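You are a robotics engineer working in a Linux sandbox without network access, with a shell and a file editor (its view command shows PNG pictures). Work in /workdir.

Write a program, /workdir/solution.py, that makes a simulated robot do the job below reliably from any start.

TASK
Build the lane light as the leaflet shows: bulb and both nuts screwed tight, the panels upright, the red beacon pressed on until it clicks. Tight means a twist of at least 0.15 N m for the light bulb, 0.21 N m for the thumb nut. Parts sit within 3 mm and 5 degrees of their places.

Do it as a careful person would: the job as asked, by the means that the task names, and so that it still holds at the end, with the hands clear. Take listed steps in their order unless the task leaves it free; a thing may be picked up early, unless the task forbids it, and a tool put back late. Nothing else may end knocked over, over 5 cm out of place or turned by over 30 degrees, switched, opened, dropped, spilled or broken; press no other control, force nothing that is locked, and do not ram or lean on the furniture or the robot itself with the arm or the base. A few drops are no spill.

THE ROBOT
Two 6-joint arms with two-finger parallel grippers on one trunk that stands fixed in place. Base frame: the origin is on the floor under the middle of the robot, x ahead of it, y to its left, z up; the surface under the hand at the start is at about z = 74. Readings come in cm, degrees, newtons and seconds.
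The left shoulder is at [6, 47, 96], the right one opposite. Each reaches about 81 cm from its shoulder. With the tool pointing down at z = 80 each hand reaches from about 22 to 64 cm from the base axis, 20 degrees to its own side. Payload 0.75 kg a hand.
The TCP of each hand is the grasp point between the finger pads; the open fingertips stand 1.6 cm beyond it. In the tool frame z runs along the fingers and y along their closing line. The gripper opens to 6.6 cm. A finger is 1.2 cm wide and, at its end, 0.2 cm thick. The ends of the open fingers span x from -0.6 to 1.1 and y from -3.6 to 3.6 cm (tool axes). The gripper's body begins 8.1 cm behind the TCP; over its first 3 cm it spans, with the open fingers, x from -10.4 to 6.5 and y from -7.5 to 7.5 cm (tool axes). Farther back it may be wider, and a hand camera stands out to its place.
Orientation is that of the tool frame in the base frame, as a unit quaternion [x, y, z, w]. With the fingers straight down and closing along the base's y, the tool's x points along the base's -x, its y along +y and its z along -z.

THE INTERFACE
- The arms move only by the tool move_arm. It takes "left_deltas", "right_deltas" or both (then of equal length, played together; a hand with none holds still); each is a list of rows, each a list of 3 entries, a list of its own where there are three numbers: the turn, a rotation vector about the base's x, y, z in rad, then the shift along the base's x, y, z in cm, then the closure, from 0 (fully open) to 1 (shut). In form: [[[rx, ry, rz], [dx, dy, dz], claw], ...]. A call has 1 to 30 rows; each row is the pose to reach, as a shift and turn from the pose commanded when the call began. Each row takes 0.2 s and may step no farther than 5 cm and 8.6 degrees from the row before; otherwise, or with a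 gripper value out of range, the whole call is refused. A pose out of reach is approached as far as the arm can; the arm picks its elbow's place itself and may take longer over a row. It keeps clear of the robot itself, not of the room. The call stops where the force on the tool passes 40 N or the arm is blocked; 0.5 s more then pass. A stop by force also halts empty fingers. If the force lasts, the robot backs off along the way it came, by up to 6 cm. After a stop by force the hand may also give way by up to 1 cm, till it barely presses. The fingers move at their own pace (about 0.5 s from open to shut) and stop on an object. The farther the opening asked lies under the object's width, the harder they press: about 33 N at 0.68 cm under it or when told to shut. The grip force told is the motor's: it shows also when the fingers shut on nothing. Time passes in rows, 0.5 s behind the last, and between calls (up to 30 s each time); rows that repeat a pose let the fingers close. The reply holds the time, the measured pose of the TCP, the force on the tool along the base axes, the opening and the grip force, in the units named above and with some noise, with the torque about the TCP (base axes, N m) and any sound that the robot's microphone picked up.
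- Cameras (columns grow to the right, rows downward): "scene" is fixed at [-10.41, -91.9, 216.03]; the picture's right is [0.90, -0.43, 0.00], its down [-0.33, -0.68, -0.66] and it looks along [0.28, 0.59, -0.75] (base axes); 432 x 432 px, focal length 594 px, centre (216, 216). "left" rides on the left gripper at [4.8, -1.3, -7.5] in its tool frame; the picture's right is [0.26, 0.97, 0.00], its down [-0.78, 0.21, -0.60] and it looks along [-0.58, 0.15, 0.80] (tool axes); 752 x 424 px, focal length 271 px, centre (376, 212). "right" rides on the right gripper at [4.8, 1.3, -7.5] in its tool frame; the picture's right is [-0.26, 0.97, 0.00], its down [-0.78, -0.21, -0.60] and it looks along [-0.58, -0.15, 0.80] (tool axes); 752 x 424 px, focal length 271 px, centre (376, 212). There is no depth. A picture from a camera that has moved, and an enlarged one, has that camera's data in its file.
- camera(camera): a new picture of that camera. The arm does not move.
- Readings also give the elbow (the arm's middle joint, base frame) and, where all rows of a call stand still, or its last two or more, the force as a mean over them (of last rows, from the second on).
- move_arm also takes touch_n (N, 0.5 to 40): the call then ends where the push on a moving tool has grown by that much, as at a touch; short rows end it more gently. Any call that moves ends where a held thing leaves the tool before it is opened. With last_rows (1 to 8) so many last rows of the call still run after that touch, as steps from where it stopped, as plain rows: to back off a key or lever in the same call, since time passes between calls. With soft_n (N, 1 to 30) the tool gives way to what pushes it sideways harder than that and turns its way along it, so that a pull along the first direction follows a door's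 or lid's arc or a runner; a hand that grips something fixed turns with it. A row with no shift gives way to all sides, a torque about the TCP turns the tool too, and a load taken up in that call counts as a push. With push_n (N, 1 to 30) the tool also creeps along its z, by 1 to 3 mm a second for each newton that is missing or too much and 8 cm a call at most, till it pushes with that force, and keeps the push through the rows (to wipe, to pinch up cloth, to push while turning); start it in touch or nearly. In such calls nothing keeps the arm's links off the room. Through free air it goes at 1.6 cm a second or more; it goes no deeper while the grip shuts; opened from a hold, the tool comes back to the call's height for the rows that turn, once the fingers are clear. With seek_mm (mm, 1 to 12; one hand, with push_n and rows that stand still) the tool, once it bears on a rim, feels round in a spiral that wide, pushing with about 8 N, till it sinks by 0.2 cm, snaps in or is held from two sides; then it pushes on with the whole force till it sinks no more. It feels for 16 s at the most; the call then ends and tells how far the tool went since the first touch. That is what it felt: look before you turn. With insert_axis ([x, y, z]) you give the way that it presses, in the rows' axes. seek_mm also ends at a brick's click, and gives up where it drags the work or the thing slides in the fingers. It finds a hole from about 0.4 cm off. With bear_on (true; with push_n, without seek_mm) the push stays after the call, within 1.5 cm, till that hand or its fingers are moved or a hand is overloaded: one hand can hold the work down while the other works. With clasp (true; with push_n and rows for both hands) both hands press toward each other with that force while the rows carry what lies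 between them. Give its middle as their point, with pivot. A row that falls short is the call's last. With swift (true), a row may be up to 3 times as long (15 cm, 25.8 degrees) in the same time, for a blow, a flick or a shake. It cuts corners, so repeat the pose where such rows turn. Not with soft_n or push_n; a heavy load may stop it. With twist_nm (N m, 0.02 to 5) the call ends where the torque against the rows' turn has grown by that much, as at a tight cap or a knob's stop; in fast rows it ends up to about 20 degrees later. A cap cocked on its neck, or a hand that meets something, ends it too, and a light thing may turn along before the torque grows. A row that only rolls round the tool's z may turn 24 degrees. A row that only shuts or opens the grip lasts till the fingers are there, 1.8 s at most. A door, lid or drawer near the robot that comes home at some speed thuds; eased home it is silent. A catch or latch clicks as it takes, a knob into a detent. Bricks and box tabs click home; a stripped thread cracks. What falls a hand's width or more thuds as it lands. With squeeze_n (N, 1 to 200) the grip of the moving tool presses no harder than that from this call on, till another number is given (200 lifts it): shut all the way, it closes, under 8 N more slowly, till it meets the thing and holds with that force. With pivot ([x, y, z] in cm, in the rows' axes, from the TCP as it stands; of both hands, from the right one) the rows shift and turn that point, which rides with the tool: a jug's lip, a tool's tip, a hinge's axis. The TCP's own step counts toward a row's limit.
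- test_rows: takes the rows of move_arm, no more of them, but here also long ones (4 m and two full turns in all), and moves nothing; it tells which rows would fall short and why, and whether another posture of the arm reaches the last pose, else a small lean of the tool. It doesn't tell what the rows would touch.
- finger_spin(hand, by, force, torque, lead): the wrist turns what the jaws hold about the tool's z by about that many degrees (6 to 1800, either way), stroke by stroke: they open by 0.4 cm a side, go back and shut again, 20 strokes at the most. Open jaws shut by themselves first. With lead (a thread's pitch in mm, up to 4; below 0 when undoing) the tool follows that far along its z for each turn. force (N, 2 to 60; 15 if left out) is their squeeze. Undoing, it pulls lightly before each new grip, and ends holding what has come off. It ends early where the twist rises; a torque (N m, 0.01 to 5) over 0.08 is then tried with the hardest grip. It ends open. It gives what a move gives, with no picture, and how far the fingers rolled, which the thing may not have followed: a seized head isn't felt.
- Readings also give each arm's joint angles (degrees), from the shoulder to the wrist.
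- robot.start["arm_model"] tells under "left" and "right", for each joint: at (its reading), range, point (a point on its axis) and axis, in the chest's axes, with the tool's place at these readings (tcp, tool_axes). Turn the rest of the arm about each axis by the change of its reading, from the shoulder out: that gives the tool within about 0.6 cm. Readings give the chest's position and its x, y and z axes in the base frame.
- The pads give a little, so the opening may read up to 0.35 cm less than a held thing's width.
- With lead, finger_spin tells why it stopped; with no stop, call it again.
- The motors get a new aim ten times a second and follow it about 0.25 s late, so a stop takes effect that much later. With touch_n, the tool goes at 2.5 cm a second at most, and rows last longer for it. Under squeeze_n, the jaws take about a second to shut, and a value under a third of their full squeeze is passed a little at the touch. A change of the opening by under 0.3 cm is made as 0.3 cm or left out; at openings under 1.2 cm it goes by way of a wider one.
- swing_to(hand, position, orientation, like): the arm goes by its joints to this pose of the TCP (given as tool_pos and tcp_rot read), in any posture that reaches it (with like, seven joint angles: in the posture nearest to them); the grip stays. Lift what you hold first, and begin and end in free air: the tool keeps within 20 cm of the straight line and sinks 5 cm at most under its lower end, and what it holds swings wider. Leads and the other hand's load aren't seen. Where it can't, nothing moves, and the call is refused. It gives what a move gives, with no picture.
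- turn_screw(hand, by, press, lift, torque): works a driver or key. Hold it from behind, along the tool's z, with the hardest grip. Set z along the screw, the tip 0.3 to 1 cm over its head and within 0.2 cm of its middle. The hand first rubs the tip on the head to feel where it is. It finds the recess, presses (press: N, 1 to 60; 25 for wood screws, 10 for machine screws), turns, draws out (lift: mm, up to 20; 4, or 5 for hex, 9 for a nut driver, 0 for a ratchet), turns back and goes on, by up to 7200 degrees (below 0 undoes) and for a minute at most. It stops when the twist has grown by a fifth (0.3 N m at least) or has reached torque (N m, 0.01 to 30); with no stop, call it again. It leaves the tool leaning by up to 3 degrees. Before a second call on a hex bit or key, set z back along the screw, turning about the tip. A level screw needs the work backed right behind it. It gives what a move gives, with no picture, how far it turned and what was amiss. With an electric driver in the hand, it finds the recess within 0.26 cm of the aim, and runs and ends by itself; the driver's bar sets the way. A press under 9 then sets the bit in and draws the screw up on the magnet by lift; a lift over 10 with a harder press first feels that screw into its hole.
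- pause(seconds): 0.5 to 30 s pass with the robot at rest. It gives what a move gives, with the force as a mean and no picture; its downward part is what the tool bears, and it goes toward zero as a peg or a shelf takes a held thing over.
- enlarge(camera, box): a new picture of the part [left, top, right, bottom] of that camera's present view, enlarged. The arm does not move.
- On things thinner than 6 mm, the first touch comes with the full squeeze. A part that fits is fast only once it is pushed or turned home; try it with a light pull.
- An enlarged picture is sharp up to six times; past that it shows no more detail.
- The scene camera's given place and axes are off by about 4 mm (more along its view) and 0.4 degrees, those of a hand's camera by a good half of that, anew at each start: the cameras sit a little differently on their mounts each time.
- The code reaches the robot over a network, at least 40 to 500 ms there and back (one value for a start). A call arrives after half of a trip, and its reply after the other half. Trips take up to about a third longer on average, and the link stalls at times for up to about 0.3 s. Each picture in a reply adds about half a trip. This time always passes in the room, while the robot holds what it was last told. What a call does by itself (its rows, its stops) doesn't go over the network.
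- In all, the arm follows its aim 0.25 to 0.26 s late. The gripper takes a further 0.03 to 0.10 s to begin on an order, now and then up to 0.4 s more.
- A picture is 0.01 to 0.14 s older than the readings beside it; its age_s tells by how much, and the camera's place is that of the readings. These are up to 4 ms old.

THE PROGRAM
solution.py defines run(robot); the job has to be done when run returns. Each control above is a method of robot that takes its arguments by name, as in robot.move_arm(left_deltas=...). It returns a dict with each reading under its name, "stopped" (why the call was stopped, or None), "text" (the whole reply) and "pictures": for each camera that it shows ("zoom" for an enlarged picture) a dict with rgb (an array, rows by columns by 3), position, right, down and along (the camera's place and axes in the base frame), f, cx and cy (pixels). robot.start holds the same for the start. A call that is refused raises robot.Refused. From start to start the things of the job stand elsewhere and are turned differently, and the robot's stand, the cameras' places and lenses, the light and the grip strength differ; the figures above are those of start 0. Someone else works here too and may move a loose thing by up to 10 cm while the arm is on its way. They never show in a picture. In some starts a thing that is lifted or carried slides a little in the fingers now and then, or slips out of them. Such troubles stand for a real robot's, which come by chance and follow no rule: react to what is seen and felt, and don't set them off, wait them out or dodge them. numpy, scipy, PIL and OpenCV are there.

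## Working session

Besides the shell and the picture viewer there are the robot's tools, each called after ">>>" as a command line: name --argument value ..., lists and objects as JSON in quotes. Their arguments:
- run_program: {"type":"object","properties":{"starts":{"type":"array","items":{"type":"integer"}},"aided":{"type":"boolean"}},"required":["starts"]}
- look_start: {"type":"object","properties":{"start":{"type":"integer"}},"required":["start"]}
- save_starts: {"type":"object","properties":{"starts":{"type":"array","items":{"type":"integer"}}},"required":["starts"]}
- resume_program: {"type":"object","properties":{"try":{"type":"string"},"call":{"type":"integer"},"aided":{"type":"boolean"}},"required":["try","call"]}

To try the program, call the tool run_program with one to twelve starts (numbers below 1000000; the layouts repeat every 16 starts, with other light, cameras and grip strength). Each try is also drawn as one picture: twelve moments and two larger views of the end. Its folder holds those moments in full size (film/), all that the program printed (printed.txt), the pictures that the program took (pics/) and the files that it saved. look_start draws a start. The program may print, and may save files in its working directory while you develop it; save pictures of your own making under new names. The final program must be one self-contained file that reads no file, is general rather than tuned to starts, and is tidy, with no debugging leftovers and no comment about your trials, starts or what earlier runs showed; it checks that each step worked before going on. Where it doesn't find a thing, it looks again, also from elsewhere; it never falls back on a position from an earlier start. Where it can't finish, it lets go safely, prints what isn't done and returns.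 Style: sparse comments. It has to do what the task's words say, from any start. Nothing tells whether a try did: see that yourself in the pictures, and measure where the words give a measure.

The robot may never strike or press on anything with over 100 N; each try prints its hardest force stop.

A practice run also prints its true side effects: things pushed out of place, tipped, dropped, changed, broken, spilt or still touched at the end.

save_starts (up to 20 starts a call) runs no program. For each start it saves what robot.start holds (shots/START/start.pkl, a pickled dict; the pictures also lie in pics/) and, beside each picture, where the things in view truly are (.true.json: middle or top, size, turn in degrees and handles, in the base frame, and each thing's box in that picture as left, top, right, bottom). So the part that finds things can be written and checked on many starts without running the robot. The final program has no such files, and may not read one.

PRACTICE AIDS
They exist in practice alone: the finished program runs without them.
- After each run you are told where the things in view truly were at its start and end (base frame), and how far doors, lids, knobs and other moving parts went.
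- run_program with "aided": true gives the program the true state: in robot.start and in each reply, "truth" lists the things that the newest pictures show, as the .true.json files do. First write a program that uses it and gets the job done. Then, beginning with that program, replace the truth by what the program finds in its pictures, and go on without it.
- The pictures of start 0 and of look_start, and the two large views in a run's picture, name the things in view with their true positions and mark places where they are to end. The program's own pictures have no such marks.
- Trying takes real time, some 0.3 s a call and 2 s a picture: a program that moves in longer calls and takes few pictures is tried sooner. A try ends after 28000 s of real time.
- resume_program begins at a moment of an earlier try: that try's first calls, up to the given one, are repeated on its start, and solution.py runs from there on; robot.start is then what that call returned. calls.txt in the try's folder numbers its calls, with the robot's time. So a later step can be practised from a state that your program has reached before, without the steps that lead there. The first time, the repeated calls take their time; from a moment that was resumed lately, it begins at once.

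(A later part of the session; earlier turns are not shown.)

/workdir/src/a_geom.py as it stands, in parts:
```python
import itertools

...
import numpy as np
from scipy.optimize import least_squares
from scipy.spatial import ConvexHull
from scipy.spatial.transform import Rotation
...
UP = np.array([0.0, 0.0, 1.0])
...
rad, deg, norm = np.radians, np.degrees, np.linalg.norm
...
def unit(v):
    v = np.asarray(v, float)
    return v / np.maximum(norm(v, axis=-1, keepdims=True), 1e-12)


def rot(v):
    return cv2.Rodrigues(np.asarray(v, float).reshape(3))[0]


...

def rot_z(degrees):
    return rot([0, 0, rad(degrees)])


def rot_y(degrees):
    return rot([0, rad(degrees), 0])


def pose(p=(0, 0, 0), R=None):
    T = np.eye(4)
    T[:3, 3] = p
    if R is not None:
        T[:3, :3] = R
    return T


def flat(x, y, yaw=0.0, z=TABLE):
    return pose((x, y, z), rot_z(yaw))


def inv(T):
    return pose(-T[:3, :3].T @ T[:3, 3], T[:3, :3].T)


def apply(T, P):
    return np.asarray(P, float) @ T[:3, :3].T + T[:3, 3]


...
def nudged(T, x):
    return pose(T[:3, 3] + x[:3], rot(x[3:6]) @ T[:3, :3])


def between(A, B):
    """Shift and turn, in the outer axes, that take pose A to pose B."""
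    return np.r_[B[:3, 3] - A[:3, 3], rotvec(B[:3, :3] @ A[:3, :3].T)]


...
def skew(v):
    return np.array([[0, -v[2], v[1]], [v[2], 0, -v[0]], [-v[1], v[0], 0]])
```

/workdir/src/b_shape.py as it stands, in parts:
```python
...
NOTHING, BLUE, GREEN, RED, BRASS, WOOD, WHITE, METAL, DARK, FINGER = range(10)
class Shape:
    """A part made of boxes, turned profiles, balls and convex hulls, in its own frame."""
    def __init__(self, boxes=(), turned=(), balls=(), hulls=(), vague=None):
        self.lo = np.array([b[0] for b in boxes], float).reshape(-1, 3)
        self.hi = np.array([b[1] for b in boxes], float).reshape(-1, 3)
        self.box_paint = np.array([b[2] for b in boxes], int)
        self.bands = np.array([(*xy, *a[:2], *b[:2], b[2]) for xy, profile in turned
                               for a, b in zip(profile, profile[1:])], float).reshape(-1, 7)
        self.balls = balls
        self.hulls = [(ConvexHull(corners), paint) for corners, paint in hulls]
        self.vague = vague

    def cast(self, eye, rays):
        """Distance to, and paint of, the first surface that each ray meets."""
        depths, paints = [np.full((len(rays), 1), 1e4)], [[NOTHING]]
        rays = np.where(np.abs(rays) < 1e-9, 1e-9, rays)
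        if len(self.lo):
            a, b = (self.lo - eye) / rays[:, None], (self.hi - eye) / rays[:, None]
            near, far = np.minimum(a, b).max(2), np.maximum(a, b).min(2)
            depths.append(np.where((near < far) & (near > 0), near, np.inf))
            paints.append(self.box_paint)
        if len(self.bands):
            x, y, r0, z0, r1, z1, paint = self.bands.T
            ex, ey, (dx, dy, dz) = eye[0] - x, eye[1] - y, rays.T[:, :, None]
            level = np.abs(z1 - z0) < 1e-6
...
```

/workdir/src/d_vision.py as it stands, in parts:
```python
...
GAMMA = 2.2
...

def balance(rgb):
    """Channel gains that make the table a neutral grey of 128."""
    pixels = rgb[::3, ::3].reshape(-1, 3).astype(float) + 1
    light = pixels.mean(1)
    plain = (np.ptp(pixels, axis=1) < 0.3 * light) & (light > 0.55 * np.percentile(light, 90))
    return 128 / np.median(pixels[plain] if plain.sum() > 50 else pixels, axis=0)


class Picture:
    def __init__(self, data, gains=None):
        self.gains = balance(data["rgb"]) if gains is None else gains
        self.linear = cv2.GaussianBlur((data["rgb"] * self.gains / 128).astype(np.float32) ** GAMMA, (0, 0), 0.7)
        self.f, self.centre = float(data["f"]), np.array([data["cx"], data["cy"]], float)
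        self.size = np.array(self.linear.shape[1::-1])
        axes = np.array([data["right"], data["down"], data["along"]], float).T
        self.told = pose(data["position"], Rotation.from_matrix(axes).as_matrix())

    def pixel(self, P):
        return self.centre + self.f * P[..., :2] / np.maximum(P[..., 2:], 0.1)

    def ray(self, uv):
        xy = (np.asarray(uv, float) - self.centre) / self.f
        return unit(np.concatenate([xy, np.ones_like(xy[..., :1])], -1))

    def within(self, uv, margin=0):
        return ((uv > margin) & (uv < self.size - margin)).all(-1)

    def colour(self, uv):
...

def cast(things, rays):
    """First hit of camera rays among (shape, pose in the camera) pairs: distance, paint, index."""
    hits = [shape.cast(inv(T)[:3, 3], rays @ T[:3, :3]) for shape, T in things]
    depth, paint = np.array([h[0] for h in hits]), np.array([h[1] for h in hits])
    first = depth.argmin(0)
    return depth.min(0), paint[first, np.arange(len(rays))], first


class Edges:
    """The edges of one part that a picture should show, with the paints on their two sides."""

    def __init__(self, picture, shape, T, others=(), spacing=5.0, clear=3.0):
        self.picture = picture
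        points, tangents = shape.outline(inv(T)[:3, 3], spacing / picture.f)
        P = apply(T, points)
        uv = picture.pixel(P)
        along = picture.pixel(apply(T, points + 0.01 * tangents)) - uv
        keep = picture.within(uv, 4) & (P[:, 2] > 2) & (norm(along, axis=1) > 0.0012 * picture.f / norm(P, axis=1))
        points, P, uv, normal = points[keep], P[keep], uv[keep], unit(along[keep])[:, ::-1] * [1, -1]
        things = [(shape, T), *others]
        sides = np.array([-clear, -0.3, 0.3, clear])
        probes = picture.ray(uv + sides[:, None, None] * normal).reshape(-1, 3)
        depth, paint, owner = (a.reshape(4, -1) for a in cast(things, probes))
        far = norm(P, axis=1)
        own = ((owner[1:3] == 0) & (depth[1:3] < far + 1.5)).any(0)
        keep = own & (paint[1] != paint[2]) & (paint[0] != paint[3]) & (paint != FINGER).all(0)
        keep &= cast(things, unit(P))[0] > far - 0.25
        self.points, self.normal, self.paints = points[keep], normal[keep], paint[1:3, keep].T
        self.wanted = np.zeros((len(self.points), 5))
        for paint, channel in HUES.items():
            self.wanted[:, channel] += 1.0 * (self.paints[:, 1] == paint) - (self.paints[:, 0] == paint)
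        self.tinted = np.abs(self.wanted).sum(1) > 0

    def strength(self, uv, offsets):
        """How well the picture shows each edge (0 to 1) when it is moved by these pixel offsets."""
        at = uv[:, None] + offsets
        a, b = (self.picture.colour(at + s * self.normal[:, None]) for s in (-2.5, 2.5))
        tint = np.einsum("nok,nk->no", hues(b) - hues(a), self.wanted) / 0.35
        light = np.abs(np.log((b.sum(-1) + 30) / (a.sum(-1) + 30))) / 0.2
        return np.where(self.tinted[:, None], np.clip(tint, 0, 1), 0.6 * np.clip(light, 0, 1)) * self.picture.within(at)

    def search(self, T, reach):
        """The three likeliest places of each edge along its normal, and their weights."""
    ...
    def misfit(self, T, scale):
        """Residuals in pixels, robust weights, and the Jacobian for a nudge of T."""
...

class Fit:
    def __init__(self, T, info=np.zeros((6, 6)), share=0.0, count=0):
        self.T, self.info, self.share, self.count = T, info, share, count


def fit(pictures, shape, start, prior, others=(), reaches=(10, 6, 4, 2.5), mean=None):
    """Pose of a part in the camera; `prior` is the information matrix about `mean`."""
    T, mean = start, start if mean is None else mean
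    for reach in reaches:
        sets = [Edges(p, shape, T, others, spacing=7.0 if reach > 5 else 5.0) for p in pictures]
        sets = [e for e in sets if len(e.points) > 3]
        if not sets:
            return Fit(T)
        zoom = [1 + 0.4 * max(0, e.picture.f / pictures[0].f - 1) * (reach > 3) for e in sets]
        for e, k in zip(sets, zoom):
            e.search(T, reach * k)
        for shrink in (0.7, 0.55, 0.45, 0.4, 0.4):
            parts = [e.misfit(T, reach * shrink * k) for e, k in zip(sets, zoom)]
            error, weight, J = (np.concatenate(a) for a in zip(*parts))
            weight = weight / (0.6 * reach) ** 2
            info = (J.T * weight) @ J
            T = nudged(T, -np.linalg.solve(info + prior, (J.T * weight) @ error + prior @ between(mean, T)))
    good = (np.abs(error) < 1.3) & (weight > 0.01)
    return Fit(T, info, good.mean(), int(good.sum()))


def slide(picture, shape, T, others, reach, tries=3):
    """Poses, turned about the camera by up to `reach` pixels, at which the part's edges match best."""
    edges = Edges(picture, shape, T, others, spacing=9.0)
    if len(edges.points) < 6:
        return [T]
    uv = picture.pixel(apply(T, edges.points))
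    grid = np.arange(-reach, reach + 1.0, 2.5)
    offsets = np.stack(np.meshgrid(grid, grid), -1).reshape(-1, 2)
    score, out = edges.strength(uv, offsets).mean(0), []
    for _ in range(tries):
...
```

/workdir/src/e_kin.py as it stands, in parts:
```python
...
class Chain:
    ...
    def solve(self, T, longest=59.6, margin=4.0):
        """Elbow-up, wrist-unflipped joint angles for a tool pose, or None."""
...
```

View /tmp/m.png

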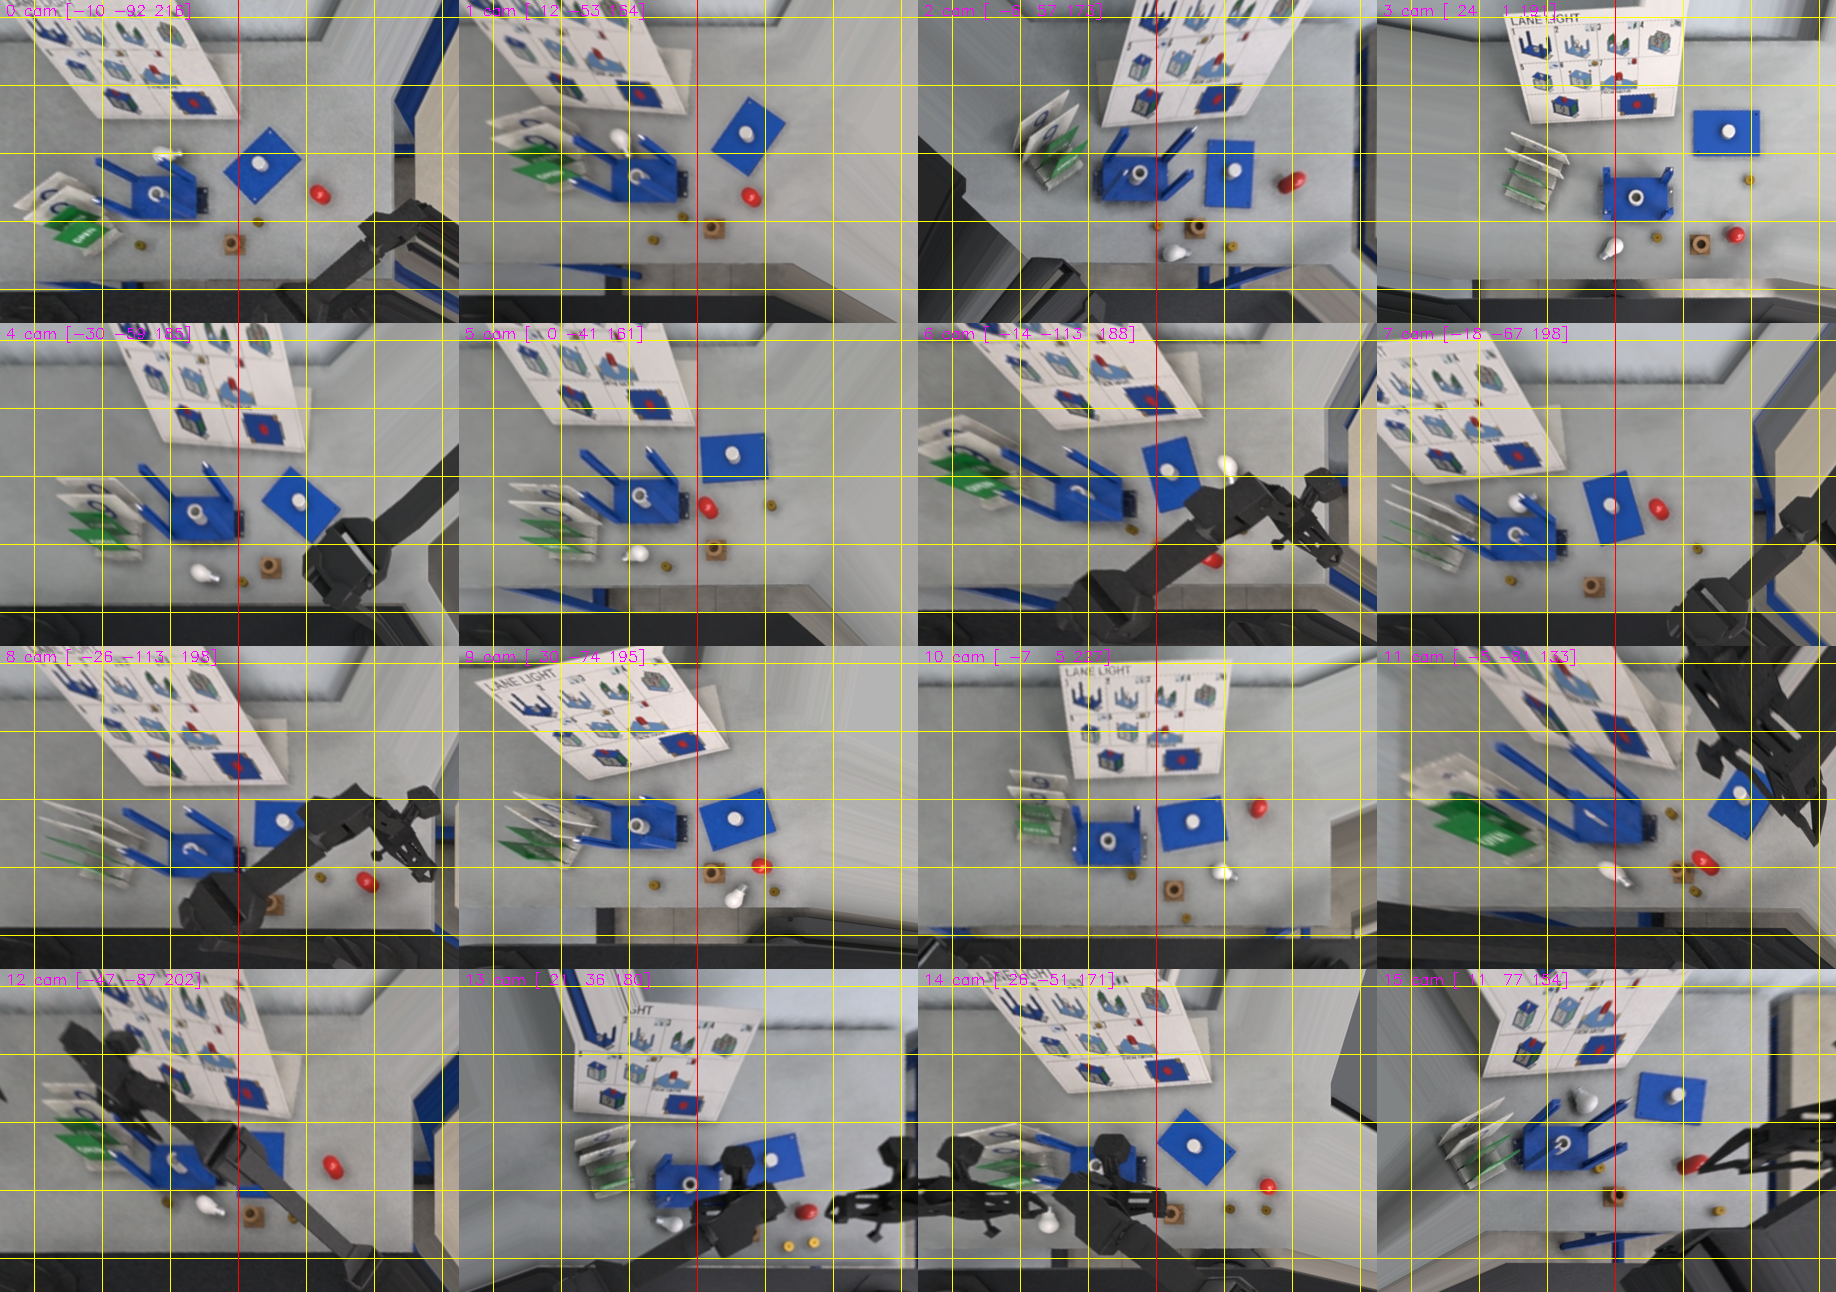

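```bash
cd /workdir && mkdir -p old && cp -r src old/src0 && cp -r tools old/tools0 && python3 - <<'E'
import re
s=open('src/a_geom.py').read()
s=s.replace('''def rot_z(degrees):
    return rot([0, 0, rad(degrees)])


def rot_y(degrees):
    return rot([0, rad(degrees), 0])
''','''def rot_x(degrees):
    return rot([rad(degrees), 0, 0])


def rot_y(degrees):
    return rot([0, rad(degrees), 0])


def rot_z(degrees):
    return rot([0, 0, rad(degrees)])
''')
s+='''

def lever(d):
    """Carries a small shift and turn over to a point that lies d farther on."""
    return np.block([[np.eye(3), -skew(d)], [np.zeros((3, 3)), np.eye(3)]])


def twice(R):
    return np.kron(np.eye(2), R)


def spread(shift, turn):
    """Covariance of a pose from standard deviations in cm and degrees."""
    return np.diag(np.r_[np.ones(3) * shift, np.ones(3) * rad(turn)] ** 2)
'''
open('src/a_geom.py','w').write(s)

s=open('src/b_shape.py').read()
s=s.replace('''        self.vague = vague

''','''        self.vague = vague
        ends = list(zip(self.lo, self.hi))
        for (x, y), profile in turned:
            r, z = max(p[0] for p in profile), [p[1] for p in profile]
            ends.append(((x - r, y - r, min(z)), (x + r, y + r, max(z))))
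        ends += [(np.array(c) - r, np.array(c) + r) for c, r, _ in balls]
        ends += [(hull.min_bound, hull.max_bound) for hull, _ in self.hulls]
        ends = np.array(ends, float)
        self.middles, self.halves = ends.mean(1), (ends[:, 1] - ends[:, 0]) / 2
        self.corners = np.array(list(itertools.product(*zip(ends.min((0, 1)), ends.max((0, 1))))))
        self.middle = self.corners.mean(0)
        self.radius = norm(self.corners[0] - self.middle)

''')
s+='''

def solids(bodies):
    """Centres, axes and half sizes of the boxes round (shape, pose) pairs."""
    return (np.vstack([apply(T, shape.middles) for shape, T in bodies]),
            np.vstack([np.tile(T[:3, :3].T, (len(shape.middles), 1, 1)) for shape, T in bodies]),
            np.vstack([shape.halves for shape, T in bodies]))


def clearance(a, b, enough=4.0):
    """Least gap between two sets of boxes, by their separating axes."""
    offset = b[0] - a[0][:, None]
    outside = np.maximum(np.abs(np.einsum("mkx,nmx->nmk", b[1], offset)) - b[2], 0)
    i, j = np.nonzero(norm(outside, axis=2) < norm(a[2], axis=1)[:, None] + enough)
    if not len(i):
        return enough
    axes = np.hstack([a[1][i], b[1][j], np.cross(a[1][i][:, :, None], b[1][j][:, None]).reshape(-1, 9, 3)])
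    gaps = np.abs(np.einsum("pkx,px->pk", axes, offset[i, j]))
    for boxes, k in ((a, i), (b, j)):
        gaps -= (np.abs(axes @ boxes[1][k].transpose(0, 2, 1)) * boxes[2][k][:, None]).sum(2)
    length = norm(axes, axis=2)
    return min(enough, np.where(length > 1e-3, gaps / (length + 1e-9), -1e3).max(1).min())
'''
open('src/b_shape.py','w').write(s)
E
cat > src/c_parts.py <<'E'
from b_shape import *


# ---------------------------------------------------------------- the kit and the robot

PLATE, POST_TOP, STUD_TOP, SOCKET_TOP = 1.0, 11.14, 12.5, 2.49
ROOF_TOP = POST_TOP + 0.4
PANEL_HEIGHT = 10.9
STUDS = [(-5.5, 8.5), (5.5, -8.5)]
SLOTS = [-6.75, -2.25, 2.25, 6.75]
GLOBE = 5.55
JAWS = 6.6
TIP = np.array([0.35, 0.0, 1.63])


def slab(half_x, half_y, bottom, top, paint, x=0.0, y=0.0):
    return (x - half_x, y - half_y, bottom), (x + half_x, y + half_y, top), paint


def chamfered(P):
    on_top = (P[:, 2] > POST_TOP - 0.3) & (P[:, 2] < POST_TOP + 0.01)
    return on_top & (np.abs(P[:, 0]) < 6) & (np.abs(P[:, 1]) < 9) | (P[:, 2] < -0.55)


class Kind:
    """A sort of part: its shape, its look, how it rests on the table and where it is gripped."""

    def __init__(self, name, shape, paint, period, rest=pose(), width=0.0, grip=0.0, depth=0.0):
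        self.name, self.shape, self.paint, self.period, self.rest = name, shape, paint, period, rest
        self.width, self.grip, self.depth = width, grip, depth

    def resting(self, x, y, yaw):
        return flat(x, y, yaw) @ self.rest


def panel(name, half, paint):
    shape = Shape([slab(half, 0.2, 0, PANEL_HEIGHT, paint)])
    return Kind(name, shape, paint, 180, width=0.4, grip=PANEL_HEIGHT - 1.3, depth=1.0)


LAMP = Kind("base", Shape(
    [slab(6.27, 9.28, -PLATE, 0, BLUE)] +
    [slab(1.01, 1.01, 0, POST_TOP, BLUE, x, y) for x in (-5.26, 5.26) for y in (-8.27, 8.27)],
    [((0, 0), [(1.98, 0), (1.98, SOCKET_TOP, WHITE), (1.355, SOCKET_TOP, WHITE), (1.355, 0.4, DARK), (0, 0.4, DARK)])] +
    [(xy, [(0.28, POST_TOP), (0.28, STUD_TOP, METAL), (0, STUD_TOP, METAL)]) for xy in STUDS],
    vague=chamfered), BLUE, 180, pose(UP * PLATE))
ROOF = Kind("roof", Shape(
    [slab(6.7, 9.7, 0, 0.42, BLUE)],
    [((0, 0), [(1.745, 0.42), (1.745, 2.15, WHITE), (1.545, 2.35, WHITE), (0, 2.35, WHITE)])] +
    [(xy, [(0.355, 0.425), (0, 0.425, DARK)]) for xy in STUDS]), BLUE, 180, width=3.5, grip=1.5, depth=0.7)
BULB = Kind("bulb", Shape(
    turned=[((0, 0), [(0, -GLOBE), (0.85, -GLOBE, METAL), (1.29, -5.09, METAL), (1.29, -3.3, METAL), (1.31, -3.29, WHITE),
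                      (1.425, -2.35, WHITE), (1.875, -1.25, WHITE)])],
    balls=[((0, 0, 0), 2.25, WHITE)]), WHITE, 0, pose(UP * 2.25, rot_y(79)), width=4.5, depth=0.8)
NUT = Kind("thumb nut", Shape(
    turned=[((0, 0), [(0.32, 0.4), (1.38, 0.4, BRASS), (1.38, 1.5, BRASS), (0.32, 1.5, BRASS), (0.32, 0.4, DARK)])]),
    BRASS, 0, width=2.75, grip=1.05, depth=0.55)
BEACON = Kind("beacon", Shape(
    turned=[((0, 0), [(2.4, 0), (2.4, 2.75, RED), (2.3, 3.25, RED), (2.1, 3.75, RED), (1.68, 4.38, RED), (0.95, 4.78, RED),
                      (0, 4.9, RED)])]), RED, 0, width=4.8, grip=1.9, depth=0.9)
HOLDER = Kind("bulb holder", Shape(
    [slab(3, 3, 0, 0.3, WOOD)],
    [((0, 0), [(2.4, 0.3), (2.4, 1.98, WOOD), (1.4, 1.98, WOOD), (1.4, 0.31, DARK), (0, 0.31, DARK)])]), WOOD, 90)
SIDE, NUMBER = panel("side panel", 4.65, GREEN), panel("number panel", 7.65, WHITE)
PANELS = [SIDE, SIDE, NUMBER, NUMBER]
RACK = Kind("panel rack", Shape([slab(6, 8.75, 0, 2, METAL)]), GREEN, 360)
FULL_RACK = Kind("panel rack", Shape(
    [slab(6, 8.75, 0, 2, METAL)] +
    [slab(kind.shape.halves[0, 0], 0.25, 2, 11.4, kind.paint, y=y - 0.28) for kind, y in zip(PANELS, SLOTS)]), GREEN, 360)

WRIST = Shape([((-3, -7.5, -11.5), (3, 7.5, -8.1), FINGER), ((-10.4, -3, -14), (-3, 3, -8.1), FINGER),
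               ((2.5, -3.5, -12), (6.8, 3.5, -7.5), FINGER), ((-3.5, -4, -23), (3.5, 4, -11.5), FINGER)])
LINK = Shape([slab(3.5, 3.8, -3, 33, FINGER)])


def finger_boxes(gap):
    steps = [(1.63, 0.9, -0.35, 1.0, 0.45), (0.9, -0.3, -0.8, 1.25, 1.0), (-0.3, -2, -1.4, 1.6, 1.8), (-2, -8.1, -2.2, 2.8, 2.6)]
    return Shape([((x0, min(ys), z0), (x1, max(ys), z1), FINGER) for z1, z0, x0, x1, thick in steps
                  for ys in ((gap / 2, gap / 2 + thick), (-gap / 2, -gap / 2 - thick))])


def finger_hulls(gap, paint=FINGER, grow=0.0):
    inner, outer = 0.53 - grow / 2, 2.56 + grow
    tip = [(x, y, TIP[2] + grow) for x in (0.87 + grow, -0.13 - grow) for y in (-grow / 2, 0.16 + grow)]
    tip += [(x, y, -3.7) for x in (1.91 + grow, -2.05 - grow) for y in (inner, outer)]
    knuckle = [(x + grow * np.sign(x), y, z) for y in (inner, outer)
               for x, z in ((1.85, -3.6), (2.5, -4.8), (2.8, -5.4), (2.4, -8), (-2.2, -8), (-1.6, -3.6))]
    return Shape(hulls=[((np.array(c) + [0, gap / 2, 0]) * [1, side, 1], paint) for c in (tip, knuckle) for side in (-1, 1)],
                 vague=lambda P: P[:, 2] < -2.2)
E
python3 - <<'E'
s=open('/workdir/src/d_vision.py').read()
a=s.index('def balance');b=s.index('    def pixel')
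s=s[:a]+'''def balance(rgb):
    """Channel gains that make the table a neutral grey."""
    pixels = rgb[::3, ::3].reshape(-1, 3).astype(float) + 1
    light = pixels.mean(1)
    plain = (np.ptp(pixels, axis=1) < 0.3 * light) & (light > 0.55 * np.percentile(light, 90))
    grey = np.median(pixels[plain] if plain.sum() > 50 else pixels, axis=0)
    return grey.mean() / grey


class Picture:
    def __init__(self, data, gains):
        rgb = data["rgb"] * gains
        rgb *= 140 / (np.percentile(rgb[::3, ::3].max(2), 80) + 1)
        self.linear = cv2.GaussianBlur((rgb / 128).astype(np.float32) ** GAMMA, (0, 0), 0.7)
        self.f, self.centre = float(data["f"]), np.array([data["cx"], data["cy"]], float)
        self.size = np.array(self.linear.shape[1::-1])
        axes = np.array([data["right"], data["down"], data["along"]], float).T
        self.told = pose(data["position"], Rotation.from_matrix(axes).as_matrix())

    def shrunk(self, k):
        small, k = copy.copy(self), int(max(1, k))
        small.f, small.centre, small.size = self.f / k, self.centre / k, self.size // k
        small.linear = cv2.resize(self.linear[:small.size[1] * k, :small.size[0] * k], small.size.tolist(),
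                                  interpolation=cv2.INTER_AREA)
        return small

'''+s[b:]
a=s.index('def cast(');b=s.index('class Edges')
s=s[:a]+'''def cast(bodies, rays):
    """First hit of camera rays among (shape, pose in the camera) pairs: distance, paint, index."""
    depth, paint, owner = np.full(len(rays), 1e4), np.full(len(rays), NOTHING), np.full(len(rays), -1)
    for n, (shape, T) in enumerate(bodies):
        middle = apply(T, shape.middle)
        near = np.nonzero(middle @ middle - np.maximum(rays @ middle, 0) ** 2 < shape.radius ** 2)[0]
        if len(near):
            d, p = shape.cast(inv(T)[:3, 3], rays[near] @ T[:3, :3])
            first = d < depth[near]
            depth[near[first]], paint[near[first]], owner[near[first]] = d[first], p[first], n
    return depth, paint, owner


'''+s[b:]
s=s.replace("things = [(shape, T), *others]","bodies = [(shape, T), *others]").replace("cast(things, probes)","cast(bodies, probes)").replace("cast(things, unit(P))","cast(bodies, unit(P))")
a=s.index('class Fit:')
s=s[:a]+'''class Fit:
    def __init__(self, T, info=np.zeros((6, 6)), share=0.0, count=0, shown=0):
        self.T, self.info, self.share, self.count, self.shown = T, info, share, count, shown


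def fit(picture, shape, T, mean, prior, others, reaches):
    """Pose of a part in the camera, starting from T; `prior` is the information matrix about `mean`."""
    for reach in reaches:
        edges = Edges(picture, shape, T, others, spacing=7.0 if reach > 5 else 5.0)
        if len(edges.points) < 5:
            return Fit(T)
        edges.search(T, reach)
        for shrink in (0.7, 0.55, 0.45, 0.4, 0.4):
            error, weight, J = edges.misfit(T, reach * shrink)
            weight = weight / (0.6 * reach) ** 2
            info = (J.T * weight) @ J
            T = nudged(T, -np.linalg.solve(info + prior, (J.T * weight) @ error + prior @ between(mean, T)))
    good = (np.abs(error) < 1.3) & (weight > 0.01)
    return Fit(T, info, good.mean(), int(good.sum()), len(good))


def slide(picture, shape, T, others, reach, tries=3):
    """Scores and pixel offsets, of up to `reach`, at which the part's edges match best."""
    edges = Edges(picture, shape, T, others, spacing=8.0)
    if len(edges.points) < 6:
        return []
    grid = np.arange(-(reach // 2), reach // 2 + 1) * 2.0
    offsets = np.stack(np.meshgrid(grid, grid), -1).reshape(-1, 2)
    score, found = edges.strength(picture.pixel(apply(T, edges.points)), offsets).mean(0), []
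    for _ in range(tries):
        if score.max() > 0:
            found.append((score.max(), offsets[score.argmax()]))
            score[norm(offsets - found[-1][1], axis=1) < 5] = -1
    return found
'''
open('/workdir/src/d_vision.py','w').write(s)
s=open('/workdir/src/a_geom.py').read()
open('/workdir/src/a_geom.py','w').write(s.replace('import itertools','import copy\nimport itertools').replace('from scipy.optimize import least_squares\n',''))
E
cd /workdir; python3 - <<'E'
import pickle,numpy as np
L,mv,st=pickle.load(open('runs/007_start4/log.pkl','rb'))
print(mv[5][2]);p=L[1]['pic'];print({k:v for k,v in p.items() if k!='rgb'})
print(open('runs/007_start4/calls.txt').read()[:1500])
E
```

```text
{'stopped': None, 'time': 9.1, 'left_tool_pos': [31.27, 37.54, 108.08], 'left_tcp_rot': [0.195, 0.981, -0.014, -0.008], 'left_ft_force': [0.8, -0.8, 2.0], 'left_wrist_torque': [0.09, 0.0, 0.0], 'left_finger_gap': 6.61, 'left_grip_force': 0.1, 'left_joint angles': [19.2, -16.3, 0.0, 103.3, 1.7, 93.8, -3.2], 'left_elbow': [3.4, 47.88, 126.49], "left joints allow a turn about the tool's z of": [170.0, -170.0]}
{'position': array([ 26.78,   2.  , 104.7 ]), 'right': array([-0.7117,  0.6956,  0.0983]), 'down': array([0.5939, 0.5211, 0.613 ]), 'along': array([ 0.3751,  0.4946, -0.7839]), 'f': 819.9, 'cx': 405.1, 'cy': 593.9, 'age_s': 0.028}
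1 1.9 s move_arm
2 4.6 s move_arm
3 5.6 s move_arm
4 7.1 s move_arm
5 8.0 s move_arm
6 9.1 s move_arm
7 10.7 s move_arm
8 11.8 s move_arm
9 13.5 s move_arm
10 14.4 s move_arm
11 15.5 s move_arm
12 17.0 s move_arm
13 18.2 s move_arm
14 19.7 s move_arm
15 20.6 s move_arm
16 21.7 s move_arm
17 23.2 s move_arm
18 24.4 s move_arm
19 25.9 s move_arm
20 26.8 s move_arm
21 27.9 s move_arm
22 30.7 s move_arm
23 32.2 s move_arm
24 33.1 s move_arm
25 34.2 s move_arm
26 35.7 s move_arm
27 36.9 s move_arm
28 38.4 s move_arm
29 39.3 s move_arm
30 40.4 s move_arm
31 41.9 s move_arm
32 43.2 s move_arm
33 44.7 s move_arm
34 45.6 s move_arm
35 46.7 s move_arm
36 48.5 s move_arm
37 49.6 s move_arm
38 51.1 s move_arm
39 52.0 s move_arm
40 53.2 s move_arm
41 55.3 s move_arm
42 56.9 s move_arm
43 57.8 s move_arm
44 58.9 s move_arm
45 60.4 s move_arm
46 61.6 s move_arm
47 63.1 s move_arm
48 64.1 s move_arm
49 65.3 s move_arm
50 66.8 s move_arm
51 68.0 s move_arm
52 69.5 s move_arm
53 70.4 s move_arm
54 71.5 s move_arm
55 73.0 s move_arm
56 74.1 s move_arm
57 75.7 s move_arm
58 76.6 s move_arm
59 77.7 s move_arm
60 81.5 s move_arm
61 84.7 s move_arm
62 84.9 s camera
63 85.2 s enlarge
64 90.1 s move_arm
65 91.4 s move_arm
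66 91.6 s camera
67 91.9 s enlarge
68 94.4 s move_arm
69 94.6 s camera
70 94.9 s enlarge
71 100.0 s move_arm
72 101.6 s move_arm
73 101.8 s camera
74 106.7 s move_arm
75 110.2 s move_arm
76 110.4 s camera
77 115.3 s move_arm
78 118.8 s move_arm
79 119.0 s camera
80 122.8 s move_arm
```

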